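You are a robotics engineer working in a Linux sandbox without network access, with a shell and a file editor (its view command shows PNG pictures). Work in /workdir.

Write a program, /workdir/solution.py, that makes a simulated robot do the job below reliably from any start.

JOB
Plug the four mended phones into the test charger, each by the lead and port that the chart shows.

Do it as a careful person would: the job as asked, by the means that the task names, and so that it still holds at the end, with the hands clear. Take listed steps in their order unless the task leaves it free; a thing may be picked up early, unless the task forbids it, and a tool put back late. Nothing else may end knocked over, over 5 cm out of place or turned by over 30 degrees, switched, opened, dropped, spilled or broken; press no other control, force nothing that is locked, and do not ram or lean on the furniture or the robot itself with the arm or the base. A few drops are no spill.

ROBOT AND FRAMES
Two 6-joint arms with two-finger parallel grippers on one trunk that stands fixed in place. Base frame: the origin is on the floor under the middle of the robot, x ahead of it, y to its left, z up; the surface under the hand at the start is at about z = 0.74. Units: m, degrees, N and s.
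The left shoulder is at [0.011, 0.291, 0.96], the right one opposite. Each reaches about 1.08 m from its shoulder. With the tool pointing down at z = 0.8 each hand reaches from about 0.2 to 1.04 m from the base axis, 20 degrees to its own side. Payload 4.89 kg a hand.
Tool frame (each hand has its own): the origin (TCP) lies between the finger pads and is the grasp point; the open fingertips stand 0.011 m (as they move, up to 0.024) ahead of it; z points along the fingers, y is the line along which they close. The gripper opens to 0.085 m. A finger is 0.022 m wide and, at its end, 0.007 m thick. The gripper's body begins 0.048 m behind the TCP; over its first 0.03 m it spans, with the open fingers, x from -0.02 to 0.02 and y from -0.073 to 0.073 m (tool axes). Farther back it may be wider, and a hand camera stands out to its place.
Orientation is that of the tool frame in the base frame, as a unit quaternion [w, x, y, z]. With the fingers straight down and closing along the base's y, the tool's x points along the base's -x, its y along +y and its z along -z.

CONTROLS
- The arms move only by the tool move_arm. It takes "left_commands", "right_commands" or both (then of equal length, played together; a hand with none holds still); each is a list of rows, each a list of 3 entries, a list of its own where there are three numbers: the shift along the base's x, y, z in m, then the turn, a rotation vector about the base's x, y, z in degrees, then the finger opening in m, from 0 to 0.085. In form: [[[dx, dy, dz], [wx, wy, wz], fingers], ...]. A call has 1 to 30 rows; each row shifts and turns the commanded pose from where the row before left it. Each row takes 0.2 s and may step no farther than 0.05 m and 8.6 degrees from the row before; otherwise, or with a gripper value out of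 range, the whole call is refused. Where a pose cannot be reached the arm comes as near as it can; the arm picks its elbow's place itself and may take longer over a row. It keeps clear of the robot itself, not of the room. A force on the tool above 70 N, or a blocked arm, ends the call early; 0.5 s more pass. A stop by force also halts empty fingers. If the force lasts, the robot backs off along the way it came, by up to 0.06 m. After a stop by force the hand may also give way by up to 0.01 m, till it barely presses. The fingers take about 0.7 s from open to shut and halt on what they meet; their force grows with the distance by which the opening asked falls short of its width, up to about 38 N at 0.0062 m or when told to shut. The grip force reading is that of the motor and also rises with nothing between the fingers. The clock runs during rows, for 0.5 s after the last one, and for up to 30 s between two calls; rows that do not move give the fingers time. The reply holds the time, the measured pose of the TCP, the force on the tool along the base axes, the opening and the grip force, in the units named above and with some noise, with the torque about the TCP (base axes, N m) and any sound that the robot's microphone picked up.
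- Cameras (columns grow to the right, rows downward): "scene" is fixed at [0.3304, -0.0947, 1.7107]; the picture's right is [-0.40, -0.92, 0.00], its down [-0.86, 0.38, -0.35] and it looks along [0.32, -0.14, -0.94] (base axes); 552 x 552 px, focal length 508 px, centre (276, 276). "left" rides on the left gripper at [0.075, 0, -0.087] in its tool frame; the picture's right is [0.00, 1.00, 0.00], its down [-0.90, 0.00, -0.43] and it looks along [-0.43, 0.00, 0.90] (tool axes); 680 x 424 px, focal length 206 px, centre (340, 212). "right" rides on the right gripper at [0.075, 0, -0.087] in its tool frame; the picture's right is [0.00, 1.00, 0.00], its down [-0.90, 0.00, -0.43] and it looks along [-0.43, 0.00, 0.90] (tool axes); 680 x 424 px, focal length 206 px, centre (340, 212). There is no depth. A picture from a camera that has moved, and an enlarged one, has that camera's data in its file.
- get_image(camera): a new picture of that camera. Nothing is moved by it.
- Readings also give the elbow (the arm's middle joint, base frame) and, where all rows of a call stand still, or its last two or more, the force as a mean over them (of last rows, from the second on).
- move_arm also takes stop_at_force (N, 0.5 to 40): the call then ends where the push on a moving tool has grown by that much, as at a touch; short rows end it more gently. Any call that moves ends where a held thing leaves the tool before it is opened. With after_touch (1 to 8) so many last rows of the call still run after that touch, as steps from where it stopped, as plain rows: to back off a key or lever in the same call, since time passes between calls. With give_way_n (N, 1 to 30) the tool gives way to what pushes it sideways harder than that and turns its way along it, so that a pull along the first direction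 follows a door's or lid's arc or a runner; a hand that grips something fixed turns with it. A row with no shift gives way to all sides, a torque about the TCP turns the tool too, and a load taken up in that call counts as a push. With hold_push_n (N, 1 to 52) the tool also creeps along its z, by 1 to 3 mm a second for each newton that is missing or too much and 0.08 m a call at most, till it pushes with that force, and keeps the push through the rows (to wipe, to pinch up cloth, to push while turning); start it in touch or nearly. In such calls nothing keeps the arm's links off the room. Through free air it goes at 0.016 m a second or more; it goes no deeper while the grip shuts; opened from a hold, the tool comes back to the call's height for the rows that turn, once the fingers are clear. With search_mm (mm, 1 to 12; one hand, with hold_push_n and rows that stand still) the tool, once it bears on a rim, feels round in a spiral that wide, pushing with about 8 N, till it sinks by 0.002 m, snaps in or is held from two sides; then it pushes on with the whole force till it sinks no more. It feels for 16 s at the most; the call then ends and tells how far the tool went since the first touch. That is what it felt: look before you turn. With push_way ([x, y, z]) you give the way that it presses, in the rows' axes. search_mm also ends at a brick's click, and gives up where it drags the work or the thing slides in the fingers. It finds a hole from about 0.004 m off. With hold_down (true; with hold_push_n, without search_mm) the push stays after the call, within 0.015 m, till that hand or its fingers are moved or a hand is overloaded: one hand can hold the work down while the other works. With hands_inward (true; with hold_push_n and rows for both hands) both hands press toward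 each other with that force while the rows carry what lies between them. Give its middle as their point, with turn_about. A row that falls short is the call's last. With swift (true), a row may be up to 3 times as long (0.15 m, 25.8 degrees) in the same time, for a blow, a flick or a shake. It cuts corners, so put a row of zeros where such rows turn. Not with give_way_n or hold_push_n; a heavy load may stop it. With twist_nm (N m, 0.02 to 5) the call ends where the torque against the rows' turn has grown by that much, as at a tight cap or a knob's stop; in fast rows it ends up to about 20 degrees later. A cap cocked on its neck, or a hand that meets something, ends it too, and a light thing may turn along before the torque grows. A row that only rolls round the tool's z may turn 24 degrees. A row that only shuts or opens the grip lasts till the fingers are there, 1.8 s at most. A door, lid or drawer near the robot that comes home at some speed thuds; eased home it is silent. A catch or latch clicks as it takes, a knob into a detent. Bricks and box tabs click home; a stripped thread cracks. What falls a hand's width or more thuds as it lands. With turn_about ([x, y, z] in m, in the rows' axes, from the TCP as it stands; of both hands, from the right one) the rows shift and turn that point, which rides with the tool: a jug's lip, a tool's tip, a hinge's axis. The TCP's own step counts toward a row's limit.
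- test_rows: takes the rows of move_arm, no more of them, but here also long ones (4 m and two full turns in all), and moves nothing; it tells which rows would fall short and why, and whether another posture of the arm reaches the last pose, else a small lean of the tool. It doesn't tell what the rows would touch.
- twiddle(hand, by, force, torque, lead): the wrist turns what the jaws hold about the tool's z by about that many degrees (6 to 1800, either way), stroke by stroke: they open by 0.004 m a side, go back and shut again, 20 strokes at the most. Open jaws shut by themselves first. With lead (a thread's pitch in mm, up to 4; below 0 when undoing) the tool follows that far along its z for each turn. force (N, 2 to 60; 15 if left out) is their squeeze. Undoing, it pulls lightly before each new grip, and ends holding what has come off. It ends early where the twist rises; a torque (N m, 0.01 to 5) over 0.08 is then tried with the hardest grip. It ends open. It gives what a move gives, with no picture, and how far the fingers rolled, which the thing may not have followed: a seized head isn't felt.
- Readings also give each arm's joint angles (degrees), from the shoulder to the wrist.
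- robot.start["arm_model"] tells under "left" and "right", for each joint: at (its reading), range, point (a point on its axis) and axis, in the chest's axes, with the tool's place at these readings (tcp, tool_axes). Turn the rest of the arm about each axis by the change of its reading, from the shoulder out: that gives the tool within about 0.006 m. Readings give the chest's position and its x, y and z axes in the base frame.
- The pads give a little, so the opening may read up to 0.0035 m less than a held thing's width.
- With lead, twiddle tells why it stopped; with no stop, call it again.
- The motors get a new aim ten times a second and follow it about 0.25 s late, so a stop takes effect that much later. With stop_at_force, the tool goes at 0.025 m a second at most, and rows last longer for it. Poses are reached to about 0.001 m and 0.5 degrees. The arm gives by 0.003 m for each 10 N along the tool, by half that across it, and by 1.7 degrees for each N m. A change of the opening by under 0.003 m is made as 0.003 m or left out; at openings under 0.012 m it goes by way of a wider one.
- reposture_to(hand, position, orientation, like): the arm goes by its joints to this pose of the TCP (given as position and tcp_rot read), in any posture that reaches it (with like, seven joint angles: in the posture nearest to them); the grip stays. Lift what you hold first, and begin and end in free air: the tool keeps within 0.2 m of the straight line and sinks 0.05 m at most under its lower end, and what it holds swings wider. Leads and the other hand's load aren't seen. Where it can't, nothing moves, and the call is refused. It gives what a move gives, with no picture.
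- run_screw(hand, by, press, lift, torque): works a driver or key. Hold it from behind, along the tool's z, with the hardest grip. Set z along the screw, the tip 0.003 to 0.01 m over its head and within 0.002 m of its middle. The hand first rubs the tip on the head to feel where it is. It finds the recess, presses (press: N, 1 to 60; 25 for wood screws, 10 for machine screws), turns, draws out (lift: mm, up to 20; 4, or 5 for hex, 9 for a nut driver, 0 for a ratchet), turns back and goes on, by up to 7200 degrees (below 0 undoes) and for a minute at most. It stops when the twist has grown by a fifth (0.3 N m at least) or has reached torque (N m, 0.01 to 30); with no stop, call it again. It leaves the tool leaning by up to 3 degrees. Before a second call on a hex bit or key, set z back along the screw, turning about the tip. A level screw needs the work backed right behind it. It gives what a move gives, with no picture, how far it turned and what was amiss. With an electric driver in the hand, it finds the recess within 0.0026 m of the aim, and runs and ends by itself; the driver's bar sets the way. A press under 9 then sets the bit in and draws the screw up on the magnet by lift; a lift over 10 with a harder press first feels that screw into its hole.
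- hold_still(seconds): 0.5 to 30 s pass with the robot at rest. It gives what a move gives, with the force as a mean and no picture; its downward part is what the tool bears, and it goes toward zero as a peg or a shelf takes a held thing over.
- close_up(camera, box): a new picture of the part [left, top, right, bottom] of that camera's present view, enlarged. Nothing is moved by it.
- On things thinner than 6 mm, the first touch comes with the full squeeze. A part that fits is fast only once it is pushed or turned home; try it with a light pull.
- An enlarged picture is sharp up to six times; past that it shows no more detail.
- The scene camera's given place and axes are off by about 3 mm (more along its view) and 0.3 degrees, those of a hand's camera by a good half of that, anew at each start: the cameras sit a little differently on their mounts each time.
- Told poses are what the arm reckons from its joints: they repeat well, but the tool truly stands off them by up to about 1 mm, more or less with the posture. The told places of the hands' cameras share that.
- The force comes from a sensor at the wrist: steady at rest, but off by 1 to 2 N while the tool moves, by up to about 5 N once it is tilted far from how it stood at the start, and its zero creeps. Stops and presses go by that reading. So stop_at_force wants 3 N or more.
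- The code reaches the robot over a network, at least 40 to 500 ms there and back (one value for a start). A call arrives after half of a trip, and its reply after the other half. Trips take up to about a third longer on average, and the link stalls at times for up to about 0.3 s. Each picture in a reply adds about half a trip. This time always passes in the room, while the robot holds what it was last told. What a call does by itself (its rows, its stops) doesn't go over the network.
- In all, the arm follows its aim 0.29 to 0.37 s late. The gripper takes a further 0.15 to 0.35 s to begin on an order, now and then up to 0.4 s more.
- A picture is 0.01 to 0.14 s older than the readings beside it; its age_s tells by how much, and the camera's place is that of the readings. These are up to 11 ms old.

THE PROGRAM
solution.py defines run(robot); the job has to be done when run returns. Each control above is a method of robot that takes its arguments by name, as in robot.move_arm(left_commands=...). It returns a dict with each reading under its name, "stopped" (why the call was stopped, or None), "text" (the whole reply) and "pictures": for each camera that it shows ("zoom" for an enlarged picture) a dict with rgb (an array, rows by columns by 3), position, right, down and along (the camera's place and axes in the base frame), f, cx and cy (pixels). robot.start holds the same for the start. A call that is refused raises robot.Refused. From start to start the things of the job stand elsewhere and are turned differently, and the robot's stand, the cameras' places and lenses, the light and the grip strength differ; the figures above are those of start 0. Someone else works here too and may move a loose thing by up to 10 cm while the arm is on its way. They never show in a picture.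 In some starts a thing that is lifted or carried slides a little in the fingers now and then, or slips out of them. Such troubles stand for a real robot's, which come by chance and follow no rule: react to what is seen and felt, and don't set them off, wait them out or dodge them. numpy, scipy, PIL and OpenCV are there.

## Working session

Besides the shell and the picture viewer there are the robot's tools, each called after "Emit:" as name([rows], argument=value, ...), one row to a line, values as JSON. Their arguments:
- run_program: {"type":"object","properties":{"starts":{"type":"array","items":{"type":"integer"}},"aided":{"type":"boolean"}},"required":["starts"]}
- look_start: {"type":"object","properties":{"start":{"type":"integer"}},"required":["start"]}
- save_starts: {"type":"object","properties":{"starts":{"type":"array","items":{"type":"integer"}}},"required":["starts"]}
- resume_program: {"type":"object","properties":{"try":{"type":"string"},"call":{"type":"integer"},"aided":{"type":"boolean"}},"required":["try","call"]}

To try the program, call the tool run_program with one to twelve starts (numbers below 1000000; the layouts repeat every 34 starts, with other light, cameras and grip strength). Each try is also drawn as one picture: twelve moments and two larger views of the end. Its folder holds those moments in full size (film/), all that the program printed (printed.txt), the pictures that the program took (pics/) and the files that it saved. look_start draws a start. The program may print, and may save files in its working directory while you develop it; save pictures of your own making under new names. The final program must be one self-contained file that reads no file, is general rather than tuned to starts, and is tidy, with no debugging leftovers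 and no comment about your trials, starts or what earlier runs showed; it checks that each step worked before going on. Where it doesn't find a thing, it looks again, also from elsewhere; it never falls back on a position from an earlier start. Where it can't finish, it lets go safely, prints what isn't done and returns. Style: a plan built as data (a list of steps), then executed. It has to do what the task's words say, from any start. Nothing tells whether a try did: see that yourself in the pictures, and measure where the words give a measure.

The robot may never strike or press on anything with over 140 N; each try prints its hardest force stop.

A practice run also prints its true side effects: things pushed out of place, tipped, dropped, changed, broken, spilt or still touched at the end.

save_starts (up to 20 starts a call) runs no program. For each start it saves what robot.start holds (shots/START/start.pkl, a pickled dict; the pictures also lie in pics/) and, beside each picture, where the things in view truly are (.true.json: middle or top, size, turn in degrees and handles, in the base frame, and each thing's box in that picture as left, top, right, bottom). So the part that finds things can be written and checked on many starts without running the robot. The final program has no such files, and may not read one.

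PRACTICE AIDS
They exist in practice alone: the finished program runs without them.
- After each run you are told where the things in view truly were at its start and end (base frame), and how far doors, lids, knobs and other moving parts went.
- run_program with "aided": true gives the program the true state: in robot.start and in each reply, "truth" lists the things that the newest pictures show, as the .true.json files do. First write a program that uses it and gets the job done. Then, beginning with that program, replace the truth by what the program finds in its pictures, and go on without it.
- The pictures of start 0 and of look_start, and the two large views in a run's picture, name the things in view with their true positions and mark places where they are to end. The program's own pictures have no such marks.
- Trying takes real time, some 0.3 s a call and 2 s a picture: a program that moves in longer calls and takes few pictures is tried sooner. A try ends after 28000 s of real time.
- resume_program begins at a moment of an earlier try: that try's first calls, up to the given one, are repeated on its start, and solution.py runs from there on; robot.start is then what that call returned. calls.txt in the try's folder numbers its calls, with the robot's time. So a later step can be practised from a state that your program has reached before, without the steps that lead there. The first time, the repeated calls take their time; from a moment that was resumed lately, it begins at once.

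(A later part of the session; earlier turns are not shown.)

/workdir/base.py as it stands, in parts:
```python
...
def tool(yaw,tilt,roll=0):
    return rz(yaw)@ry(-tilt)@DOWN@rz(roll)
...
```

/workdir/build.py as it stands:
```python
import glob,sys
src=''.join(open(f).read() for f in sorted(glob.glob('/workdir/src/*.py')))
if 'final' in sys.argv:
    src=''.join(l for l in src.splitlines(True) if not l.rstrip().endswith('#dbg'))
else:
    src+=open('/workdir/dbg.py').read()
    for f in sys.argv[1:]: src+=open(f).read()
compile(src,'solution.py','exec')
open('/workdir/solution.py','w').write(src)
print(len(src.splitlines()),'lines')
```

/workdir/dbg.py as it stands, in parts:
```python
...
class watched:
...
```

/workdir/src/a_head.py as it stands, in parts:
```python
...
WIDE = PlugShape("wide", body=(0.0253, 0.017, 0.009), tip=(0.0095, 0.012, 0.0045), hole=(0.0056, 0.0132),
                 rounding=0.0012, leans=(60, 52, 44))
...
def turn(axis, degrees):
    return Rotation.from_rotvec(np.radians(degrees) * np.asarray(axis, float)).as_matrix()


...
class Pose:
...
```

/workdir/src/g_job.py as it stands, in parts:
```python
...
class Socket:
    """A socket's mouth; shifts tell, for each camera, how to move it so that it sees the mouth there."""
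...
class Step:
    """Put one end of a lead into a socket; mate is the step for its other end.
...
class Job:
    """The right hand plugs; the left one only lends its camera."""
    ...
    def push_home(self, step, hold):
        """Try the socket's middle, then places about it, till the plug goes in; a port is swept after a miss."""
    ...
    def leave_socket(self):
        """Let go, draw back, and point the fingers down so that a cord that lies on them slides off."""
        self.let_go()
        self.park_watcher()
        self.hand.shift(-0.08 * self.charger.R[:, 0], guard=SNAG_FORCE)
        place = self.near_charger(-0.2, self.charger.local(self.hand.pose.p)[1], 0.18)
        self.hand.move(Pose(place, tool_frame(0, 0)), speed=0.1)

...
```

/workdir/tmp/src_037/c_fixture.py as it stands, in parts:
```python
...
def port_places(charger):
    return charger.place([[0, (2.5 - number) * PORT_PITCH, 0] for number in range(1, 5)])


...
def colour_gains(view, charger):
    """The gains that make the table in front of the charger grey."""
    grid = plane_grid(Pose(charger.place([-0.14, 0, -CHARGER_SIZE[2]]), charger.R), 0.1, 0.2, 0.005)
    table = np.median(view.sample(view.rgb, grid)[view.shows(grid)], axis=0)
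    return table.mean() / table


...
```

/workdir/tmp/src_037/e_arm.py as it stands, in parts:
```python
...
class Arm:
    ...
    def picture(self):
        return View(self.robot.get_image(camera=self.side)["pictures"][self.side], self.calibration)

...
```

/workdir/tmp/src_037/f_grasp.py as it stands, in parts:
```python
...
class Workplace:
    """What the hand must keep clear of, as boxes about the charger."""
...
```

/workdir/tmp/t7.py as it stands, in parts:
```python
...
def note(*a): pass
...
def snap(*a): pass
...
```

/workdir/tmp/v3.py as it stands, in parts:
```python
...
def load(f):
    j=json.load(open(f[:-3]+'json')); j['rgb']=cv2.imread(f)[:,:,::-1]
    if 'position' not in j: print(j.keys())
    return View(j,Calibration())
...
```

```bash
cd /workdir && sed -n 1,380p src/g_job.py
```

```text
# ---------------------------------------------------------------- the job

@dataclass
class Socket:
    """A socket's mouth; shifts tell, for each camera, how to move it so that it sees the mouth there."""
    name: str
    shape: PlugShape
    pose: Pose
    shifts: dict = field(default_factory=dict)

    def plug_pose(self, height):
        """A plug that stands on end with its tip so high over the mouth."""
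        return self.pose @ Pose(Z * (height + self.shape.body[0] / 2 + self.shape.tip[0]), turn(Y, 90))

    @property
    def seated(self):
        return self.plug_pose(-self.shape.tip[0])

    def shift_in(self, view, reach):
        """How to move a view's camera so that it sees the mouth where it is; None if it does not see it."""
        pixel = spot_socket(view, self.pose, self.shape, reach)
        if pixel is None:
            return None
        ray, offset = view.rays(pixel), self.pose.p - view.camera.p
        return offset - ray * (offset @ ray)


@dataclass(eq=False)
class Step:
    """Put one end of a lead into a socket; mate is the step for its other end.

    gap is by how much the plug stands short of home in the socket, None while it is elsewhere.
    The other fields note what has been tried, so that the next try differs.
    """
    lead: str
    socket: Socket
    mate: "Step" = None
    gap: float = None
    tries: int = 0
    balked: bool = False
    pressed: bool = False
    tipped: int = 0
    lanes: list = field(default_factory=list)

    def __str__(self):
        return f"the {self.lead} lead into {self.socket.name}"

    @property
    def done(self):
        return self.gap is not None and self.gap < 0.0025

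    @property
    def give(self):
        """How far the fingers may push the lead's own cord aside: the more, the more tries have failed."""
        return 0.002 * min(max(self.tries - 2, 0), 4)

    @property
    def anchor(self):
        """Where the cord leaves the lead's other plug, if that is in its socket."""
        return self.mate.socket.seated.p + 0.025 * Z if self.mate.gap is not None else None


def open_steps(plan):
    """The steps that may be tried now, wide plugs before their mates; at last, those that stand a little proud."""
    steps = [step for step in plan
             if not step.done and step.tries < MOST_TRIES and (step.socket.shape is WIDE or step.mate.done)]
    return steps or [step for step in plan if step.done and step.gap > 0.0012 and not step.pressed]


@dataclass
class Survey:
    """A plug (None if it is hidden), the views about it, and its own and the other leads as balls."""
    plug: Plug
    views: list
    own: tuple
    others: tuple

    def with_others(self, chosen, give=0.0):
        points, radii = (part[chosen] for part in self.own)
        return np.vstack([points, self.others[0]]), np.r_[radii - give, self.others[1]]

    def about_plug(self, give):
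        """The balls of all leads but those of the plug itself; its own cord may be pushed aside by give."""
        pose = self.plug.pose
        outer = Box(pose.shifted(-0.008 * pose.R[:, 0]), np.add(self.plug.shape.body, [0.016, 0, 0]))
        return self.with_others(outer.distance(self.own[0]) > 0.004, give)

    def about_cord(self):
        """The balls of all leads but those of this one's cord."""
        return self.with_others(self.own[1] > 0.0032)


class Job:
    """The right hand plugs; the left one only lends its camera."""

    def __init__(self, robot):
        self.hand, self.watcher = Arm(robot, "right"), Arm(robot, "left")
        self.charger = self.phones = self.workplace = None

    # ------------------------------------------------------------ looking about

    def near_charger(self, x, y, height):
        return self.charger.place([x, y, height - CHARGER_SIZE[2]])

    def park_watcher(self):
        park = Pose(np.array([0.55, 0.45, 1.1]), tool_frame(-70, 58))
        if np.linalg.norm(self.watcher.pose.p - park.p) > 0.01:
            self.watcher.move(park, opening=0.02)

    def post_watcher(self, shape):
        """Bring the left camera to where it looks along the row of sockets of a shape, a little from behind."""
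        x, yaw = (0.055, -70) if shape is WIDE else (0.1, -80)
        self.watcher.aim_camera(self.near_charger(x, 0.33, 0.29), self.charger.R @ tool_frame(yaw, 58))

    def aloft(self, pose):
        """A pose over this one at which the hand is clear of the phones and their cords."""
        return self.hand.model.drawn_in(Pose(np.r_[pose.p[:2], TABLE_Z + TRAVEL_HEIGHT], pose.R))

    def rise(self):
        if self.hand.pose.p[2] < TABLE_Z + TRAVEL_HEIGHT - 0.01:
            self.hand.move(self.aloft(self.hand.pose))

    def look_from(self, place, target, half_height):
        lean = np.degrees(np.arctan2(target[0] - place[0], place[2] - target[2])) - 6
        self.hand.aim_camera(place, tool_frame(0, lean), opening=0.085)
        return self.hand.close_up(target, half_height)

    def find_fixture(self):
        """Find the charger and the phones' sockets, and how the right camera sits on its mount."""
        for place in SEARCH_PLACES:
            self.hand.move(Pose(np.array(place), tool_frame(0, 0)), opening=0.085)
            view = self.hand.picture()
            charger = find_charger(view)
            note("charger", charger and charger.p)  #dbg
            if charger is None:
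                continue
            self.hand.calibration.gains = self.hand.calibration.gains * colour_gains(view, charger)
            target, views = charger.place([0.045, 0, 0.06]), []
            for lean, roll in ((10, -70), (12, 0), (10, 70), (25, 140), (35, 0)):
                orientation = tool_frame(0, lean, roll)
                self.hand.aim_camera(target - orientation @ [-0.027, 0, 0.27], orientation)
                views.append(self.hand.close_up(target, 0.14))
            fixture = adjust_fixture(views, charger, find_phone_sockets(views, charger))
            note("fixture", fixture and (fixture[0].p, heading_of(fixture[0].R[:, 0]), fixture[1], fixture[2]))  #dbg
            colours = fixture and phone_colours(views[-1], *fixture[:2])
            if colours:
                self.charger, places, self.hand.calibration.mount = fixture
                self.phones = dict(zip(colours, places))
                self.workplace = Workplace(self.charger, places)
                return
        raise Trouble("the charger and the phones were not found")

    def find_chart(self):
        for y, height in ((0.05, 0.32), (-0.05, 0.3), (0.12, 0.36), (0.0, 0.4)):
            self.hand.aim_camera(self.near_charger(-0.22, y, height), tool_frame(0, 62))
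            chart = read_chart(self.hand.close_up(self.near_charger(0.22, y + 0.04, 0.18), 0.24), self.charger)
            note("chart", chart)  #dbg
            if chart:
                return chart
        raise Trouble("the chart could not be read")

    def make_plan(self):
        """Two steps for each line of the chart."""
        self.park_watcher()
        self.find_fixture()
        plan, ports = [], port_places(self.charger)
        for number, lead, colour in self.find_chart():
            wide = Step(lead, Socket(f"port {number}", WIDE, Pose(ports[number - 1], self.charger.R)))
            slim = Step(lead, Socket(f"the {colour} phone", SLIM, Pose(self.phones[colour], self.charger.R)))
            wide.mate, slim.mate = slim, wide
            plan += [wide, slim]
        return plan

    def sight_row(self, row):
        """Note where the left camera sees a row of sockets; what most of them tell stands in for a miss."""
        self.post_watcher(row[0].shape)
        views = [self.watcher.close_up(socket.pose.p, 0.03) for socket in row]
        shifts = [socket.shift_in(view, 0.018) for socket, view in zip(row, views)]
        common = np.median([shift for shift in shifts if shift is not None] or [np.zeros(3)], axis=0)
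        for socket, view in zip(row, views):
            view.camera = view.camera.shifted(common)
            rest = socket.shift_in(view, 0.005)
            socket.shifts["left"] = common + rest if rest is not None and np.linalg.norm(rest) < 0.0012 else common
            note("sight left", socket.name, 1000 * common, rest is not None and 1000 * rest)  #dbg

    def sight_sockets(self, sockets):
        """See each socket with both cameras, from where they will see its plug."""
        rows = [sorted((socket for socket in sockets if socket.shape is shape), key=lambda socket: socket.pose.p[1])
                for shape in (SLIM, WIDE)]
        for row in rows:
            self.sight_row(row)
        self.watcher.calibration.gains = colour_gains(self.watcher.picture(), self.charger)
        self.park_watcher()
        for socket in rows[0] + rows[1]:
            over = socket.plug_pose(0.07) @ hold_of(socket.shape, socket.shape.leans[0]).inverse()
            if abs(over.p[2] - self.hand.pose.p[2]) > 0.02:
                self.hand.move(Pose(np.r_[over.p[:2], self.hand.pose.p[2]], over.R), opening=0.03)
            self.hand.move(over)
            shift = socket.shift_in(self.hand.close_up(socket.pose.p, 0.03), 0.005)
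            socket.shifts["right"] = shift if shift is not None and np.linalg.norm(shift) < 0.002 else np.zeros(3)
            note("sight right", socket.name, shift is not None and 1000 * shift)  #dbg
        self.hand.shift(-0.05 * self.charger.R[:, 0])

    def near_view(self, arm, socket, target):
        """A close view of a plug at a socket, true to where that camera saw the socket."""
        view = arm.close_up(target, 0.035)
        view.camera = view.camera.shifted(socket.shifts[arm.side])
        view.strictness = 0.6 if arm is self.watcher else 0.8
        if arm is self.watcher:
            view.blinds = finger_boxes(self.hand.pose, self.hand.width)[:1]
        return view

    def review(self, plan):
        """See how each plug that was tried stands in its socket; where one is missed, look once more."""
        doubtful, views, middle = [step for step in plan if step.tries], [], self.near_charger(0.04, 0, 0.105)
        for places in REVIEW_PLACES:
            if not doubtful:
                return
            self.rise()
            views += [self.look_from(self.near_charger(*place), middle, 0.115) for place in places]
            for step in doubtful:
                seated = step.socket.seated
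                plug = fit_plug(views, step.lead, step.socket.shape, seated)
                sunk, *aside = seated.local(plug.pose.p)
                stands = plug.misfit < 0.45 and np.linalg.norm(aside) < 0.005 and plug.pose.R[2, 0] < -0.95
                step.gap = -sunk if stands and -sunk < step.socket.shape.tip[0] + 0.001 else None
                if plug.misfit < 0.7 and (plug.misfit > 0.25 or not step.done or abs(sunk) > 0.0012 or np.linalg.norm(aside) > 0.002): show("review", views, step.lead, plug); note("  review", step, round(plug.misfit, 2), (1000 * seated.local(plug.pose.p)).round(1))  #dbg
            note("review", [str(step) for step in doubtful if not step.done])  #dbg
            doubtful = [step for step in doubtful if not step.done]

    # ------------------------------------------------------------ finding a plug

    def on_bench(self, points):
        """Which points lie where a lead can lie, and not on the chart or the things aside."""
        x, y, _ = np.moveaxis(self.charger.local(points), -1, 0)
        return (x < 0.13) & (x > -0.4) & (y < 0.262) & (y > -0.45)

    def overview(self):
        self.rise()
        return self.look_from(self.near_charger(-0.15, 0, 0.42), self.near_charger(-0.12, 0, 0), 0.215)

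    def bench_places(self, view, mask):
        places = view.on_plane(np.argwhere(mask)[:, ::-1], self.workplace.table * Z)
        return places[self.on_bench(places)]

    def next_step(self, steps, overview):
        """The rest of a lead that is begun, else the wide end of the lead that lies uppermost."""
        pixel_size = overview.pixel_size(self.near_charger(-0.1, 0, 0))
        pixels = np.indices(overview.grey.shape)[::-1].transpose(1, 2, 0)
        bench = self.on_bench(overview.on_plane(pixels, self.workplace.table * Z))

        def burden(step):
            covered = crossings(overview.masks[step.lead] & bench, overview.other_leads(step.lead), pixel_size)
            note("  covered", step.lead, covered)  #dbg
            return step.tries // 5, not step.mate.done, covered, -step.socket.pose.p[1]

        return min(steps, key=burden)

    def extent(self, places):
        """The middle of some places on the bench, and how far to look about it."""
        if len(places) < 5:
            return self.near_charger(-0.1, 0, 0), 0.3
        low, high = places.min(axis=0), places.max(axis=0)
        return (low + high) / 2, max(((high - low) / 2).max() + 0.05, 0.09)

    def lying_places(self, step, overview, mask):
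        """Where some pixels of a lead lie; of one that is plugged in, only those in front of the charger."""
        places = self.bench_places(overview, mask)
        return places if step.anchor is None else places[self.charger.local(places)[:, 0] < -0.035]

    def where_to_look(self, step, overview):
        """The extent of the loose plugs of a lead, else of all of it that lies on the bench."""
        pixel_size = overview.pixel_size(self.near_charger(-0.1, 0, 0))
        places = self.lying_places(step, overview, thickness_map(overview, step.lead, pixel_size) > 0.0033 / pixel_size)
        if len(places) < 5 or step.tries % 3 == 0:
            places = self.lying_places(step, overview, overview.masks[step.lead])
        return self.extent(places)

    def survey(self, step, focus, half):
        """Look at a place from three sides and find the plug for a step."""
        views, balls = [], {}
        for x, beside, height in SURVEY_PLACES[(step.tries - 1) % len(SURVEY_PLACES)]:
            y = np.clip(self.charger.local(focus)[1] + beside, -0.21 if beside < 0 else -0.09, 0.34)
            views.append(self.look_from(self.near_charger(x, y, height), focus, half))
        for lead in LEAD_COLOURS:
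            points, radii = lead_points(views, lead, focus)
            balls[lead] = points[self.on_bench(points)], radii[self.on_bench(points)]
        own, shape, table = balls.pop(step.lead), step.socket.shape, self.workplace.table
        keep("survey", (step.lead, shape.name, views, focus))  #dbg
        spots = [spot for spot in thick_spots(*own)
                 if step.anchor is None or np.linalg.norm(spot - step.anchor + 0.015 * Z) > 0.025]
        plugs = []
        for spot in spots[:3]:
            plug = plug_at(views, step.lead, shape, own[0], spot, table)
            rival = plug_at(views, step.lead, SLIM, own[0], spot, table).misfit if shape is WIDE else 1.0
            note("  spot", round(plug.misfit, 2), round(rival, 2), tell(plug))  #dbg
            if plug.misfit < min(rival, 0.35):
                plugs.append(plug)
        others = tuple(np.concatenate(part) for part in zip(*(with_tips(*lead) for lead in balls.values())))
        return Survey(min(plugs, key=lambda plug: plug.misfit, default=None), views, own, others)

    def find_plug(self, step, overview):
        """Survey a lead, and once more from near if its plug was at the edge of the views."""
        focus, half = self.where_to_look(step, overview)
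        survey = self.survey(step, focus, half)
        if survey.plug and np.linalg.norm(survey.plug.pose.p - focus) > 0.05:
            survey = self.survey(step, survey.plug.pose.p, 0.09)
        if survey.plug: show("survey", survey.views, step.lead, survey.plug)  #dbg
        return survey

    # ------------------------------------------------------------ taking and laying down

    def hover_over(self, grasp):
        hover = grasp.pose.backed_off(HOVER)
        short_of_limit = hover.R @ turn(Z, -0.1 * self.hand.model.solve(grasp.pose)[5])
        self.hand.move(self.aloft(Pose(hover.p, short_of_limit)), opening=grasp.opening)
        self.hand.move(hover)

    def close_on(self, grasp):
        """Go down gently about a thing, and shut the fingers."""
        self.hand.move(grasp.pose.backed_off(0.02), speed=0.12, opening=grasp.opening)
        low = lowest_fingertip(grasp.pose, grasp.opening) < self.workplace.table + 0.001
        if self.hand.feel(grasp.pose.p - self.hand.pose.p - 0.002 * low * Z, 4, 0.008):
            if self.hand.pose.p[2] > grasp.pose.p[2] + 0.003:
                note("  early", self.hand.pose.p - grasp.pose.p)  #dbg
                self.hand.move(self.hand.pose.backed_off(0.05), speed=0.08)
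                raise Trouble("the fingers came down on something")
            self.hand.play([(0.0006 * Z, np.zeros(3))])
        self.hand.grip(0.0)
        note("  closed", self.hand.width, (1000 * (self.hand.pose.p - grasp.pose.p)).round(1))  #dbg

    def let_go(self):
        """Open a little and draw the fingers back along themselves."""
        self.hand.grip(min(self.hand.width + 0.01, 0.085))
        self.hand.move(self.hand.pose.backed_off(0.05), speed=0.08)

    def carry(self, pose):
        """Move with a lead in the fingers; stop if its cord is caught or it is lost."""
        width = self.hand.width
        self.hand.move(pose, speed=0.12, guard=SNAG_FORCE)
        if self.hand.width < width / 2:
            raise Trouble("the lead slipped out of the fingers")

    def put_back(self, way):
        """Go back through the poses of a carry, and leave the lead where it began."""
        with suppress(Trouble):
            self.park_watcher()
            for pose in reversed(way[1:]):
                self.hand.move(pose, speed=0.12)
            self.hand.move(way[0].shifted(0.015 * Z), speed=0.12)
            self.hand.feel(-0.013 * Z, 4, 0.015)
        self.let_go()

    def holds_squarely(self, shape):
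        return abs(self.hand.width - shape.body[1] - 0.0001) < 0.001

    def take(self, step, survey, grasp):
        """Take a plug, if it still lies there; give its pose in the tool's frame."""
        plug = survey.plug
        self.hover_over(grasp)
        view = self.hand.close_up(plug.pose.p, 0.04)
        again = fit_plug(survey.views + [view], step.lead, plug.shape, plug.pose,
                         bands=(0.002, 0.001), table=self.workplace.table)
        misfit = outline_misfit([view], step.lead, plug.shape, again.pose)[0]
        show("hover", [view], step.lead, again); note("  hover", round(misfit, 2), tell(again))  #dbg
        if misfit > 0.35:
            raise Trouble("the plug no longer lies where it was seen")
        grasp.pose = grasp.pose.shifted(again.pose.p - plug.pose.p)
        step.balked = True
        self.close_on(grasp)
        if not self.holds_squarely(plug.shape):
            self.let_go()
            raise Trouble("the fingers did not get the plug by its sides")
        step.balked = False
        hold = self.hand.pose.inverse() @ again.pose
        along = unit(hold.R[:, 0] * [1, 0, 1])
        return Pose(hold.p * [1, 0, 1], np.column_stack([along, Y, np.cross(along, Y)]))

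    def plugging_grasp(self, step, survey):
        """A grasp in which a plug can go straight to its socket, or None."""
```

```bash
cd /workdir && sed -n 380,740p src/g_job.py
```

```text
        """A grasp in which a plug can go straight to its socket, or None."""
        if survey.plug is None or step.balked:
            return None
        grasps = plugging_grasps(survey.plug, self.workplace.table)
        return best_grasp(grasps, self.hand.model, self.workplace, *survey.about_plug(step.give))

    def plug_pinch(self, step, survey):
        """A grasp from above of a plug, however it is rolled, or None."""
        plug = survey.plug
        if plug is None or abs(plug.pose.R[2, 0]) > 0.8:
            return None
        breadth = np.abs(level_frame(plug.pose.p, plug.pose.R[:, 0]).R[:, 1] @ plug.pose.R) @ plug.shape.body
        grasps = pinches(plug.pose.p, plug.pose.R[:, 0], breadth, self.workplace.table)
        return best_grasp(grasps, self.hand.model, self.workplace, *survey.about_plug(step.give))

    def cord_pinch(self, step, survey):
        """A grasp of the cord as near to the plug, or to the end where it is hidden, as may be."""
        points, radii = survey.own
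        if len(points) < 10 or (survey.plug is None and step.tries == 1):
            raise Trouble("the lead is not to be seen")
        if survey.plug:
            end = survey.plug.pose.p
        else:
            lengths = lengths_along(points, points[np.argmin(radii)])
            end = points[np.argmax(np.where(np.isfinite(lengths), lengths, 0))]
        grasps = cord_pinches(points, radii, end, self.workplace.table)
        grasp = best_grasp(grasps, self.hand.model, self.workplace, *survey.about_cord())
        if grasp is None:
            raise Trouble("the lead cannot be taken as it lies")
        return grasp

    def room_beside(self, step, overview):
        """A function that tells how near the other leads come to some places on the bench."""
        tree = cKDTree(np.vstack([[9, 9, 9], self.bench_places(overview, overview.other_leads(step.lead))])[:, :2])
        return lambda places: tree.query(places[:, :2])[0].min()

    def lay_places(self, step, survey, on_edge):
        """Poses on the bench for a plug, each with a cost.

        A cord that comes down from a socket rolls its free plug as it winds, so that plug is to
        point toward the side that takes its roll away.
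        """
        tipping, best_bearing, best_heading = TIPPINGS[step.tipped % len(TIPPINGS)] if on_edge else (0, 10, 30)
        if step.anchor is None:
            tipping = abs(tipping) * (-1) ** step.tipped
            now = self.charger.local(survey.plug.pose.p)[1] if survey.plug else 0
            return [(Pose(self.near_charger(x, y, 0), self.charger.R @ turn(Z, heading) @ turn(X, tipping)),
                     0.03 * abs(y - now) + abs(heading) / 1e4)
                    for x, y, heading in product((-0.07, -0.1, -0.13), np.arange(-0.24, 0.17, 0.02), (0, -40, 40))]
        foot = Pose(np.r_[step.anchor[:2], self.workplace.table], self.charger.R @ turn(Z, 180))
        if survey.plug and not on_edge:
            now = heading_of(survey.plug.pose.R[:, 0] @ foot.R)
            best_heading = np.clip(now + 2.5 * np.clip(survey.plug.roll, -25, 25), -60, 90)
            best_bearing = best_heading / 6
        places = [(Pose(foot.place(reach * turn(Z, bearing) @ X), foot.R @ turn(Z, heading) @ turn(X, tipping)),
                   0.0002 * (abs(heading - best_heading) + abs(bearing - best_bearing)) + 0.1 * abs(reach - 0.195))
                  for bearing, reach, heading in product(range(-45, 46, 10), (0.22, 0.19, 0.16), range(-85, 96, 15))]
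        return [(place, cost) for place, cost in places if np.linalg.norm(place.p - step.anchor) < TETHER]

    def lay_pose(self, step, survey, overview, grasp, on_edge):
        """The tool's pose that lays a plug where the hand has room and other leads are not near; and the plug's."""
        room, opening = self.room_beside(step, overview), self.hand.width + 0.01

        def cost(entry):
            place, extra = entry
            return extra - min(room(place.place([[-0.012, 0, 0], [0.008, 0, 0]])), 0.024)

        hold = self.hand.pose.inverse() @ grasp.part
        for place, _ in sorted(self.lay_places(step, survey, on_edge), key=cost):
            part = place.shifted(-min(grasp.behind, 0.06) * place.R[:, 0])
            tool = part @ hold.inverse()
            tool = tool.shifted(Z * (part.p[2] + 0.001 - lowest_fingertip(tool, opening)))
            if self.workplace.admits(self.hand.model, tool, opening):
                note("  lay_pose", self.charger.local(part.p).round(3), round(heading_of(part.R[:, 0])), round(Plug(SLIM, part, 0).roll))  #dbg
                return tool, place
        raise Trouble("there is no room to lay the plug")

    def hanging(self, place, orientation):
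        """The tool's pose, over the front of the bench, at which a lead hangs free beside a place."""
        return Pose(self.near_charger(-0.22, self.charger.local(place)[1], HANGING_HEIGHT), orientation)

    def way_to_bench(self, step, tool, place):
        """The tool's poses from over a pinched lead to over its new place; a loose lead hangs free between."""
        start = self.hand.pose
        if step.anchor is not None:
            return [start.shifted(0.04 * Z), tool.shifted(0.04 * Z), tool.shifted(0.012 * Z)]
        return [start.shifted(0.12 * Z), self.hanging(start.p, start.R),
                self.hanging(place.place([-0.2, 0, 0]), tool.R), tool.shifted(0.04 * Z), tool.shifted(0.012 * Z)]

    def lay_out(self, step, survey, overview, grasp):
        """Move a plug that cannot be taken as it lies to a free place, and tip it over if it is on edge."""
        note("  lay_out", round(grasp.behind, 3), round(grasp.cost, 1))  #dbg
        step.balked, way = False, []
        self.hover_over(grasp)
        self.close_on(grasp)
        try:
            if self.hand.width < 0.001:
                raise Trouble("the fingers did not get the lead")
            on_edge = not grasp.behind and self.hand.width < step.socket.shape.body[2] + 0.002
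            tool, place = self.lay_pose(step, survey, overview, grasp, on_edge)
            step.tipped += on_edge
            for pose in self.way_to_bench(step, tool, place):
                way.append(self.hand.pose)
                self.carry(self.hand.model.drawn_in(pose))
            self.hand.feel(-0.012 * Z, 4, 0.015)
        except Trouble:
            self.put_back(way) if way else self.let_go()
            raise
        self.let_go()

    def choose_lane(self, step, overview):
        """How far beside the socket a lead's free end is to come down: clear of the others, and not as before."""
        room = self.room_beside(step, overview)

        def worth(lane):
            track = step.socket.pose.place(np.linspace([-0.19, lane, 0], [-0.11, 0.75 * lane, 0], 5))
            repeats = sum(abs(lane - used) < 0.05 for used in step.lanes)
            return min(room(track), 0.035) - 0.1 * abs(lane) - 0.02 * repeats

        step.lanes.append(max(np.linspace(-0.12, 0.12, 13), key=worth))
        note("  lane", round(step.lanes[-1], 2), round(worth(step.lanes[-1]) + 0.02 + 0.1 * abs(step.lanes[-1]), 3))  #dbg
        return step.lanes[-1]

    def way_of_first_plug(self, step, overview, over):
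        """The tool's poses from a taken plug of a loose lead to over its socket.

        The lead hangs free, which takes it off the others and unwinds it, and then comes down with
        its other plug on a free part of the bench.
        """
        start, mouth, lane = self.hand.pose, step.socket.pose, self.choose_lane(step, overview)
        landing = mouth.place([0, lane, 0])
        return [self.hand.model.drawn_in(start.shifted(0.1 * Z)), self.hanging(start.p, start.R),
                self.hanging(landing, start.R), self.hanging(landing, over.R),
                over.shifted(mouth.R @ [-0.08, lane / 3, 0.01]), over]

    def way_of_second_plug(self, step, over):
        """The tool's poses from a taken plug to over its socket, within its cord's reach from the seated one."""
        start, table = self.hand.pose, self.workplace.table

        def at(x, y, height, orientation):
            return Pose(np.r_[step.socket.pose.place([x, y, 0])[:2], table + height], orientation)

        ahead, between, _ = step.socket.pose.local(step.anchor) * [1, 0.5, 1]
        ahead = min(ahead, 0) - 0.065
        return [start.shifted(0.06 * Z), at(ahead, between, 0.18, start.R), at(ahead, between, 0.2, over.R),
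                at(-0.07, 0, over.p[2] - table, over.R), over]

    # ------------------------------------------------------------ plugging

    def inspect(self, step, hold):
        """How the plug sits in the fingers, by both cameras; a small tilt is not believed."""
        shape = step.socket.shape
        views = [self.near_view(arm, step.socket, (self.hand.pose @ hold).p) for arm in (self.hand, self.watcher)]
        tool = self.hand.pose_in(views[0])
        guess = tool @ hold
        keep("inspect", (step.lead, shape.name, views, guess, tool))  #dbg
        plug = fit_plug(views, step.lead, shape, guess, freedom=HELD)
        note("  tilt", turn_between(guess.R, plug.pose.R).round(1))  #dbg
        if np.linalg.norm(turn_between(guess.R, plug.pose.R)) < 7.5:
            plug = fit_plug(views, step.lead, shape, guess, freedom=HELD * [1, 1, 1, 1, 0.05, 1])
        misfits = outline_misfit(views, step.lead, shape, plug.pose)
        show("inspect", views, step.lead, plug); note("  inspect", misfits.round(2), (1000 * guess.local(plug.pose.p)).round(1), turn_between(guess.R, plug.pose.R).round(1), tell(plug).split("|")[-1])  #dbg
        if not misfits[0] < 0.3:
            raise Trouble("the plug is not to be seen in the fingers")
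        return tool.inverse() @ plug.pose

    def line_up(self, step, hold):
        """Stand the plug upright over its socket; give its pose in the tool's frame."""
        for _ in range(3):
            if not self.holds_squarely(step.socket.shape):
                raise Trouble("the plug has slipped in the fingers")
            hold = self.inspect(step, hold)
            if self.workplace.clearance(self.hand.model, step.socket.seated @ hold.inverse(), self.hand.width) < -0.003:
                raise Trouble("the plug sits askew in the fingers")
            over = step.socket.plug_pose(INSPECTION_HEIGHT) @ hold.inverse()
            if np.linalg.norm(turn_between(self.hand.pose.R, over.R)) < 5:
                break
            self.hand.move(over, speed=0.08)
        return hold

    def depth(self, socket, hold):
        """How far the held plug's tip is below a socket's mouth."""
        return socket.plug_pose(0).p[2] - (self.hand.pose @ hold).p[2]

    def push(self, socket, hold, force):
        """Push the plug down; tell whether it is home: deep enough, after a snap or at a firm stop."""
        tip = socket.shape.tip[0]
        firm = self.hand.feel(-Z * (tip - self.depth(socket, hold) + force / 1200), force, 0.006)
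        note("  push", force, (1000 * socket.plug_pose(0).local((self.hand.pose @ hold).p)).round(1), self.hand.reading.get("heard"), self.hand.width)  #dbg
        short = tip - self.depth(socket, hold)
        return short < 0.0013 and (self.hand.heard("snap") or (firm and force > 30 and short > -0.0025))

    def goes_in(self, socket, hold):
        """Push, and harder once the tip is in the mouth; tell whether the plug is home."""
        return self.push(socket, hold, 20) or (self.depth(socket, hold) > 0.0014 and self.push(socket, hold, 34))

    def sweep(self, socket, hold):
        """Push cords off a port with the plug's tip: come down beside it where nothing lies, then cross it twice."""
        middle, sides = (socket.plug_pose(0.001) @ hold.inverse()).p, SWEEPS @ socket.pose.R.T
        for first, side in enumerate(sides):
            self.hand.nudge(Z * (middle + 0.006 * Z - self.hand.pose.p))
            self.hand.nudge(middle + side + 0.006 * Z - self.hand.pose.p)
            if not self.hand.feel(Z * (middle - self.hand.pose.p), 4, 0.006):
                break
        note("  sweep", side, round(1000 * self.depth(socket, hold), 1)); snap(self, "before")  #dbg
        across = sides[first - 1]
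        for place in (-side, 0, across, -across, 0):
            self.hand.feel(middle + place - self.hand.pose.p, 6, 0.02)
            note("   leg", (1000 * socket.plug_pose(0).local((self.hand.pose @ hold).p)).round(1), bool(self.hand.reading["stopped"]))  #dbg
        for share in (1, 0.5):
            self.hand.nudge(share * (middle - self.hand.pose.p))
        note("  swept", (1000 * socket.plug_pose(0).local((self.hand.pose @ hold).p)).round(1)); snap(self, "after")  #dbg

    def push_home(self, step, hold):
        """Try the socket's middle, then places about it, till the plug goes in; a port is swept after a miss."""
        socket = step.socket
        for offsets in PROBES:
            hold = self.line_up(step, hold)
            self.hand.settle(socket.plug_pose(0.003) @ hold.inverse())
            if socket.shape is WIDE:
                if self.goes_in(socket, hold):
                    return
                self.sweep(socket, hold)
            for aside in np.diff(offsets, axis=0, prepend=0):
                if aside.any():
                    self.hand.nudge(socket.pose.R @ [*aside, 0])
                if self.goes_in(socket, hold):
                    return
                slid = self.depth(socket, hold) > 0.005
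                self.hand.nudge(Z * (self.depth(socket, hold) + 0.003))
                if slid:
                    break
            self.hand.move(socket.plug_pose(INSPECTION_HEIGHT) @ hold.inverse(), speed=0.05)
        raise Trouble("the plug does not go in")

    def leave_socket(self):
        """Let go, draw back, and point the fingers down so that a cord that lies on them slides off."""
        self.let_go()
        self.park_watcher()
        self.hand.shift(-0.08 * self.charger.R[:, 0], guard=SNAG_FORCE)
        place = self.near_charger(-0.2, self.charger.local(self.hand.pose.p)[1], 0.18)
        self.hand.move(Pose(place, tool_frame(0, 0)), speed=0.1)

    def take_seated(self, step):
        """Take a plug that stands in its socket; give its pose in the tool's frame."""
        shape = step.socket.shape
        hold = hold_of(shape, shape.leans[0])
        plug = step.socket.seated.shifted(step.gap * Z)
        grasp = Grasp(plug @ hold.inverse(), shape.body[1] + 0.012, 0, plug)
        self.hover_over(grasp)
        self.close_on(grasp)
        if not self.holds_squarely(shape):
            self.leave_socket()
            raise Trouble("the fingers did not get the seated plug")
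        return hold

    def press_again(self, step):
        """Push on a plug that stands in its socket short of home."""
        step.pressed = True
        self.push(step.socket, self.take_seated(step), 40)
        self.leave_socket()

    def insert(self, step, overview, hold):
        """Carry a taken plug to its socket, push it home and leave it there."""
        over, way = step.socket.plug_pose(INSPECTION_HEIGHT) @ hold.inverse(), []
        loose = step.anchor is None
        poses = self.way_of_first_plug(step, overview, over) if loose else self.way_of_second_plug(step, over)
        try:
            for pose in poses:
                way.append(self.hand.pose)
                self.carry(pose)
            way.append(self.hand.pose)
            self.post_watcher(step.socket.shape)
            self.push_home(step, hold)
        except Trouble:
            self.put_back(way)
            raise
        self.leave_socket()

    def plug_again(self, step, overview):
        """Draw a plug from its socket and put it back, so that the rest of its lead comes to lie anew."""
        note("  plug_again")  #dbg
        hold = self.take_seated(step)
        self.hand.shift(0.015 * Z, speed=0.02)
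        self.hand.shift(self.charger.R @ [-0.04, 0, 0.02], speed=0.05)
        step.pressed = step.mate.balked = False
        self.insert(step, overview, hold)

    def plug_in(self, step, overview):
        """Plug a loose plug in if it can be taken for that as it lies; else make it lie better."""
        survey = self.find_plug(step, overview)
        grasp = self.plugging_grasp(step, survey)
        note("  grasp", grasp and (round(grasp.cost, 1), grasp.opening))  #dbg
        if grasp:
            self.insert(step, overview, self.take(step, survey, grasp))
            return
        grasp = self.plug_pinch(step, survey)
        if grasp is None:
            whole = self.survey(step, *self.extent(self.lying_places(step, overview, overview.masks[step.lead])))
            survey = replace(whole, plug=survey.plug or whole.plug)
            grasp = self.plug_pinch(step, survey)
        if step.anchor is not None and (grasp is None or step.tries % 4 == 0):
            self.plug_again(step.mate, overview)
        else:
            self.lay_out(step, survey, overview, grasp or self.cord_pinch(step, survey))

    def attempt(self, step, overview):
        """Do the next thing for a step, by where its plug is and what has been tried."""
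        if step.gap is None:
            self.plug_in(step, overview)
        elif step.pressed:
            self.plug_again(step, overview)
        else:
            self.press_again(step)

    def recover(self):
        """After a mishap, let go, and draw the hand a little toward the free room before the charger."""
        with suppress(Trouble):
            self.park_watcher()
        if self.hand.opening == 0:
            with suppress(Trouble):
                self.let_go()
        with suppress(Trouble):
            self.hand.shift(0.04 * unit(self.near_charger(-0.2, 0, 0.4) - self.hand.pose.p), speed=0.08)

    def carry_out(self, plan):
        """Work at the open steps, looking after each try at what is done, till none is left."""
        self.sight_sockets([step.socket for step in plan])
        idle = 0
        while idle < 4:
            idle += 1
            try:
                self.review(plan)
                steps = open_steps(plan)
                if not steps:
                    return
                overview = self.overview()
                step = self.next_step(steps, overview)
                note("STEP", step, step.tries, clock(self.hand))  #dbg
                step.tries, idle = step.tries + 1, 0
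                self.attempt(step, overview)
            except Trouble as trouble:
                print(f"Mishap: {trouble}.")
                note("  TROUBLE", trouble)  #dbg
                self.recover()


def run(robot):
    robot = watched(robot)  #dbg
    job = Job(robot)
    try:
        plan = job.make_plan()
        job.carry_out(plan)
    except Trouble as trouble:
        print(f"Not done: {trouble}.")
        return
    for step in plan:
        if not step.done:
            print(f"Not done: {step}.")
```

```bash
cd /workdir && cat src/e_arm.py; sed -n 220,240p runs/037_start169/calls.txt | cut -c1-160; grep -n "" runs/037_start169/log.txt | sed -n 1,20p | cut -c1-220; cat mkresume.py | cut -c1-200
```

```text
# ---------------------------------------------------------------- arms

class ArmModel:
    """The kinematics of one arm, from its description in the first readings."""
    JOINTS = [0, 1, 3, 4, 5, 6]
    ELBOW_UP = np.array([0.0, 30, 90, 160, 90, 0])

    def __init__(self, start, side):
        model = start["arm_model"][side]
        chest = Pose(np.array(start["chest position"]), np.array(start["chest axes"]).T)
        self.rest = np.array(model["at"])[self.JOINTS]
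        self.limits = np.array(model["range"])[self.JOINTS]
        self.points = chest.place(np.array(model["point"])[self.JOINTS])
        self.axes = unit(np.array(model["axis"])[self.JOINTS] @ chest.R.T)
        tool_axes = Rotation.from_matrix(np.array(model["tool_axes"]).T).as_matrix()
        self.tool = chest @ Pose(np.array(model["tcp"]), tool_axes)

    def forward(self, joints):
        """The tool's pose, and a point and the direction of each joint's axis."""
        link, points, axes = Pose(np.zeros(3), np.eye(3)), [], []
        turns = Rotation.from_rotvec(self.axes * np.radians(joints - self.rest)[:, None]).as_matrix()
        for point, axis, rotation in zip(self.points, self.axes, turns):
            points.append(link.place(point))
            axes.append(link.R @ axis)
            link = link @ Pose(point - rotation @ point, rotation)
        return link @ self.tool, np.array(points), np.array(axes)

    def solve(self, goal):
        """The joint angles for a pose, or None; the last one may lie beyond its limit."""
        joints = self.ELBOW_UP.copy()
        for _ in range(50):
            tool, points, axes = self.forward(joints)
            miss = np.r_[goal.p - tool.p, 0.3 * np.cross(tool.R[:, 2], goal.R[:, 2])]
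            if np.linalg.norm(miss) < 2e-4 and tool.R[:, 2] @ goal.R[:, 2] > 0:
                joints[5] += turn_between(tool.R, goal.R) @ axes[5]
                joints[5] = (joints[5] + 180) % 360 - 180
                within = (joints > self.limits[:, 0] + 3) & (joints < self.limits[:, 1] - 3)
                return joints if within[:5].all() else None
            across = np.eye(3) - np.outer(tool.R[:, 2], tool.R[:, 2])
            jacobian = np.vstack([np.cross(axes, tool.p - points).T, 0.3 * across @ axes.T])[:, :5]
            change = np.linalg.solve(jacobian.T @ jacobian + 1e-5 * np.eye(5), jacobian.T @ miss)
            joints[:5] += np.degrees(change * min(1, 0.35 / np.abs(change).max()))
        return None

    def drawn_in(self, goal):
        """The pose, brought toward the shoulder as far as the arm needs to reach it with a bent elbow."""
        for _ in range(12):
            joints = self.solve(goal)
            if joints is not None and joints[2] > 20:
                break
            goal = goal.shifted(0.02 * unit((self.points[0] - goal.p) * [1, 1, 0]))
        return goal

    def nearest_roll(self, goal, now=0.0):
        """The pose rolled, if need be, into the range of the last joint, which is at now; and its joints."""
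        joints = self.solve(goal)
        if joints is None:
            return None, None
        if abs(joints[5] - now) > 320:
            joints[5] -= 360 * np.sign(joints[5])
        roll = np.clip(joints[5], *(self.limits[5] + [1.5, -1.5])) - joints[5]
        return Pose(goal.p, turn(self.forward(joints)[2][5], roll) @ goal.R), joints + roll * np.eye(6)[5]


def finger_boxes(tool, opening):
    """The two fingers, the one toward the tool's y first."""
    return [Box(tool.shifted(tool.R @ [0, side * (opening / 2 + 0.005), FINGER_REACH - 0.025]),
                np.array([FINGER_WIDTH, 0.01, 0.05])) for side in (1, -1)]


class Arm:
    """One arm with its gripper and its camera."""

    def __init__(self, robot, side):
        self.robot, self.side = robot, side
        self.model = ArmModel(robot.start, side)
        self.reading = robot.start
        self.opening = min(self.width, 0.085)
        self.calibration = Calibration()
        self.lens = View(robot.start["pictures"][side], self.calibration)
        self.camera = self.pose.inverse() @ self.lens.told

    @property
    def pose(self):
        w, *xyz = self.reading[f"{self.side}_tcp_rot"]
        return Pose(np.array(self.reading[f"{self.side}_position"]), Rotation.from_quat([*xyz, w]).as_matrix())

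    @property
    def width(self):
        return self.reading[f"{self.side}_width"]

    @property
    def joints(self):
        return np.array(self.reading[f"{self.side}_joint angles"])[ArmModel.JOINTS]

    def heard(self, sound):
        return sound in str(self.reading.get("heard"))

    def play(self, steps, **options):
        """Run (shift, turn) steps; tell whether something stopped them."""
        rows = [[np.asarray(shift, float).tolist(), np.asarray(rotation, float).tolist(), float(self.opening)]
                for shift, rotation in steps]
        for first in range(0, len(rows), 30):
            try:
                self.reading = self.robot.move_arm(**{f"{self.side}_commands": rows[first:first + 30]}, **options)
            except self.robot.Refused as refusal:
                raise Trouble(f"a move was refused: {refusal}") from None
            if self.reading.get("heard") not in (None, "snap") or "as much as was asked" not in (self.reading["stopped"] or "as much as was asked"): note("  arm", self.reading.get("heard"), str(self.reading["stopped"])[:110])  #dbg
            if self.reading["stopped"]:
                return True
        return False

    def orientations_to(self, goal, end, count):
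        """Orientations on the way to a pose; large turns go the way that the joints allow."""
        start = self.pose.R
        whole = turn_between(start, goal.R)
        if np.linalg.norm(whole) < 30:
            count = max(count, int(np.linalg.norm(whole) / 7) + 1)
            return [turn(whole, k / count) @ start for k in range(1, count + 1)]
        for rows in range(count, count + 100, 2):
            between = np.linspace(self.joints, end, rows + 1)[1:-1]
            way = [self.model.forward(joints)[0].R for joints in between] + [goal.R]
            if max(np.linalg.norm(turn_between(*pair)) for pair in zip([start, *way], way)) < 8:
                return way
        raise Trouble("a turn cannot be made")

    def move(self, goal, speed=0.2, opening=None, guard=None):
        """Go straight to a pose; with a guard, stop where the force grows by that much."""
        if opening is not None:
            self.opening = opening
        start = self.pose
        goal, end = self.model.nearest_roll(goal, self.joints[5])
        if goal is None:
            raise Trouble("a pose is out of reach")
        way = self.orientations_to(goal, end, int(np.linalg.norm(goal.p - start.p) / (speed * ROW_TIME)) + 1)
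        steps = [((goal.p - start.p) / len(way), turn_between(*pair)) for pair in zip([start.R, *way], way)]
        stopped = self.play(steps + [STILL], **({"stop_at_force": guard} if guard else {}))
        if stopped or np.linalg.norm(goal.p - self.pose.p) > 0.008:
            note("  short", goal.p, self.pose.p, self.joints)  #dbg
            raise Trouble(self.reading["stopped"] or f"the {self.side} hand fell short of its goal")

    def shift(self, by, **options):
        self.move(self.pose.shifted(np.asarray(by, float)), **options)

    def nudge(self, by):
        count = int(np.linalg.norm(by) / 0.01) + 1
        self.play([(np.asarray(by) / count, np.zeros(3))] * count + [STILL])

    def settle(self, goal):
        """Come down to a pose by steps, evening out the arm's small errors on the way."""
        self.move(goal.shifted(0.006 * Z), speed=0.08)
        for count in (2, 3, 4):
            self.nudge((goal.p - self.pose.p) * [1, 1, 0] / count - 0.002 * Z)

    def feel(self, by, force, speed):
        """Creep along a line till the force grows by so much; tell whether it did."""
        count = int(np.linalg.norm(by) / (speed * ROW_TIME)) + 1
        return self.play([(np.asarray(by) / count, np.zeros(3))] * count, stop_at_force=force)

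    def grip(self, opening):
        self.opening = opening
        self.play([STILL] * 3)

    def aim_camera(self, place, orientation, **options):
        """Bring the camera to a place, or as near as the arm reaches, with the tool in this orientation."""
        self.move(self.model.drawn_in(Pose(place - orientation @ self.camera.p, orientation)), **options)

    def picture(self):
        return View(self.robot.get_image(camera=self.side)["pictures"][self.side], self.calibration)

    def close_up(self, target, half_height):
        """An enlarged picture that shows so much to either side of a point, or a little more."""
        self.lens.camera = self.pose @ self.camera
        size = np.array(self.lens.rgb.shape[1::-1])
        half = size * np.clip(half_height / self.lens.pixel_size(target) / size[1], 1 / 12, 1 / 2)
        middle = np.clip(self.lens.project(target), half, size - half)
        box = np.round([*(middle - half), *(middle + half)]).astype(int).tolist()
        picture = self.robot.close_up(camera=self.side, box=box)["pictures"]["zoom"]
        return View(picture, self.calibration, finger_boxes(self.pose, self.width))

    def pose_in(self, view):
        """The tool's pose at the moment of one of its camera's pictures."""
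        return view.told @ self.camera.inverse()


220 503.5 s move_arm
221 516.0 s move_arm
222 517.6 s move_arm
223 523.2 s move_arm
224 536.8 s move_arm
225 541.0 s move_arm
226 544.8 s move_arm
227 544.9 s close_up
228 545.1 s close_up
229 547.0 s move_arm
230 548.2 s move_arm
231 549.4 s move_arm
232 550.6 s move_arm
233 551.8 s move_arm
234 555.2 s move_arm
235 556.4 s move_arm
236 557.6 s move_arm
237 560.9 s move_arm
238 562.1 s move_arm
239 563.2 s move_arm
240 566.6 s move_arm
1:charger [ 0.8257 -0.162   0.776 ]
2:fixture (array([ 0.8256, -0.1643,  0.7763]), np.float64(-0.028591966299483806), array([[ 0.9028, -0.0414,  0.8863],
3:       [ 0.9027, -0.1234,  0.8863],
4:       [ 0.9026, -0.2054,  0.8863],
5:       [ 0.9025, -0.2873,  0.8863]]), array([-2.2433, -0.0207,  1.0883,  0.0436,  0.04  , -0.0082]))
6:chart [(1, 'yellow', 'pink'), (2, 'blue', 'white'), (3, 'orange', 'green'), (4, 'red', 'black')]
7:sight left the green phone [ 3.9599 -0.4886  0.3327] [-0.0604  0.2475 -0.7714]
8:sight left the black phone [ 3.9599 -0.4886  0.3327] [ 0.013   0.1089 -0.2837]
9:sight left the pink phone [ 3.9599 -0.4886  0.3327] [ 0.0271 -0.1391  0.2735]
10:sight left the white phone [ 3.9599 -0.4886  0.3327] [ 0.009  -0.6633  0.9427]
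11:sight left port 4 [ 5.0829 -1.3161  0.4851] [ 0.0984  0.1911 -0.321 ]
12:sight left port 3 [ 5.0829 -1.3161  0.4851] [ 0.0272  0.0893 -0.13  ]
13:sight left port 2 [ 5.0829 -1.3161  0.4851] [-0.0271 -0.1015  0.1291]
14:sight left port 1 [ 5.0829 -1.3161  0.4851] [-0.0559 -0.31    0.3336]
15:sight right the green phone [-0.0383  0.1101 -0.085 ]
16:sight right the black phone [0.0249 0.1978 0.0613]
17:sight right the pink phone [0.023  0.1462 0.058 ]
18:sight right the white phone [0.0523 0.2607 0.1312]
19:sight right port 4 [0.0945 0.3051 0.1556]
20:sight right port 3 [-0.028   0.2867 -0.0396]
import sys,subprocess,re
name,leads=sys.argv[1:3]; n=int(name.split('start')[1])%34
log=''.join(l for l in open(f'runs/{name}/log.txt').read().split('STEP')[0])
import pickle
st=pickle.load(open(f'shots/{n}/start.pkl','rb'))
import numpy as np
p0={k:dict(v) for k,v in st['pictures'].items()}
import json
for k in p0:
    p0[k].update({a:b for a,b in json.load(open(f'runs/{name}/pics/000_{k}.json')).items()}); p0[k]['rgb']=np.zeros(p0[k]['rgb'].shape,np.uint8)
st['pictures']=p0
import zlib
open('tmp/res_gen.py','w').write(open('tmp/resume.py').read()+f"\nimport zlib\nRESUME={(name,leads)!r}\nLOG={log!r}\nSTART=zlib.decompress({zlib.compress(pickle.dumps(st))!r})\n")
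subprocess.run(['python3','build.py','tmp/res_gen.py'])
if len(sys.argv)>3: subprocess.run(['python3','build.py','tmp/res_gen.py']+sys.argv[3:])
```

```bash
cd /workdir && cat > tmp/mk169.py <<'EOF'
import sys,subprocess,pickle,zlib,json,numpy as np
name='037_start169'
st=pickle.load(open('shots/169/start.pkl','rb'))
p0={k:dict(v) for k,v in st['pictures'].items()}
for k in p0:
    p0[k]['rgb']=np.zeros(p0[k]['rgb'].shape,np.uint8)
st['pictures']=p0
(lead,shape,views,guess,tool),truth=pickle.load(open(f'runs/{name}/k024_inspect.pkl','rb'))
hp=tool['R'].T@(guess['p']-tool['p']); hR=tool['R'].T@guess['R']
code=f'''
import zlib
def run(robot):
    first = dict(pickle.loads(zlib.decompress({zlib.compress(pickle.dumps(st))!r})))
    start = dict(first); start.update({{k: v for k, v in robot.start.items() if k != 'pictures'}})
    robot = watched(robot); robot.start = first
    job = Job(robot)
    for arm in (job.hand, job.watcher): arm.reading = start; arm.opening = min(arm.width, 0.085)
    job.hand.opening = 0.0
    phones = np.array([[0.9028,-0.0414,0.8863],[0.9027,-0.1234,0.8863],[0.9026,-0.2054,0.8863],[0.9025,-0.2873,0.8863]])
    job.charger = Pose(np.array([0.8256,-0.1643,0.7763]), turn(Z, -0.0286)); job.workplace = Workplace(job.charger, phones)
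    job.hand.calibration.mount = np.array([-2.2433,-0.0207,1.0883,0.0436,0.04,-0.0082])
    for arm in (job.hand, job.watcher):
        try: arm.calibration.gains = colour_gains(arm.picture(), job.charger)
        except Exception as e: note("gains", e)
        note(arm.calibration.gains)
    step = Step("yellow", Socket("port 1", WIDE, Pose(port_places(job.charger)[0], job.charger.R)))
    step.socket.shifts = dict(left=np.array([5.027,-1.626,0.819])/1000, right=np.array([-0.04,0.14,-0.06])/1000)
    hold = Pose(np.array({hp.tolist()!r}), np.array({hR.tolist()!r}))
    try:
        job.push_home(step, hold); note("HOME"); snap(job, "home")
        job.leave_socket()
    except Trouble as t: note("TROUBLE", t)
'''
open('tmp/res_gen.py','w').write(code)
subprocess.run(['python3','build.py','tmp/res_gen.py'])
EOF
python3 tmp/mk169.py; grep -n "k024\|kept 24" -A32 runs/037_start169/log.txt | cut -c1-200 | head -60
```

```text
1787 lines
97:  kept 24 inspect
98-  tilt [-0.1 -1.1  0. ]
99-  inspect [0.04 0.1 ] [ 0.3  0.1 -0.6] [-0.2 -0.  -0. ] wide p[ 0.8254 -0.0978  0.8231] head -62 pitch -90 roll -52
100-  push 20 [0.4 2.6 0.5] None 0.0168
101-  push 20 [0.5 3.1 0.6] None 0.0168
102-  push 20 [0.9 2.2 1.6] None 0.0168
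103-  push 20 [ 0.2  3.3 -0.4] None 0.0168
104-  push 20 [0.6 2.  2.2] None 0.0168
105-  kept 26 inspect
106-  tilt [ 0.  -1.1  0. ]
107-  inspect [0.04 0.1 ] [-0.   0.2  0.1] [-0.  -0.1 -0. ] wide p[ 0.8258 -0.0973  0.823 ] head -20 pitch -90 roll -17
108-  push 20 [0.2 2.  0.8] None 0.0168
109-  push 20 [0.6 3.9 0.9] None 0.0168
110-  push 20 [1.  1.7 0.8] None 0.0168
111-  push 20 [-0.9 -0.2 -2.2] None 0.0168
112-  push 20 [1.  1.9 3.3] None 0.0168
113-  TROUBLE the plug does not go in
114-review ['the yellow lead into port 1']
115-review ['the yellow lead into port 1']
116-  covered yellow 0
117-  covered blue 0
118-STEP the yellow lead into port 1 1 (662.1, 34, 293)
119-  kept 28 survey
120-  spot 0.11 0.32 wide p[ 0.7023 -0.0793  0.7477] head 26 pitch -0 roll 28
121-  spot 0.26 0.14 wide p[ 0.5983 -0.0734  0.7439] head -158 pitch -0 roll -0
122-  spot 0.68 0.66 wide p[ 0.667  -0.0512  0.7448] head -126 pitch -0 roll -11
123-  kept 29 survey
124-  spot 0.1 0.28 wide p[ 0.7022 -0.0792  0.7477] head 26 pitch 0 roll 31
125-  grasp None
126-  lay_out 0.0 1.1
127-  closed 0.0188 [ 0.4  0.  -0.4]
128-  lay_pose [-0.13   0.1   -0.036] 0 0
129-review ['the yellow lead into port 1']
```

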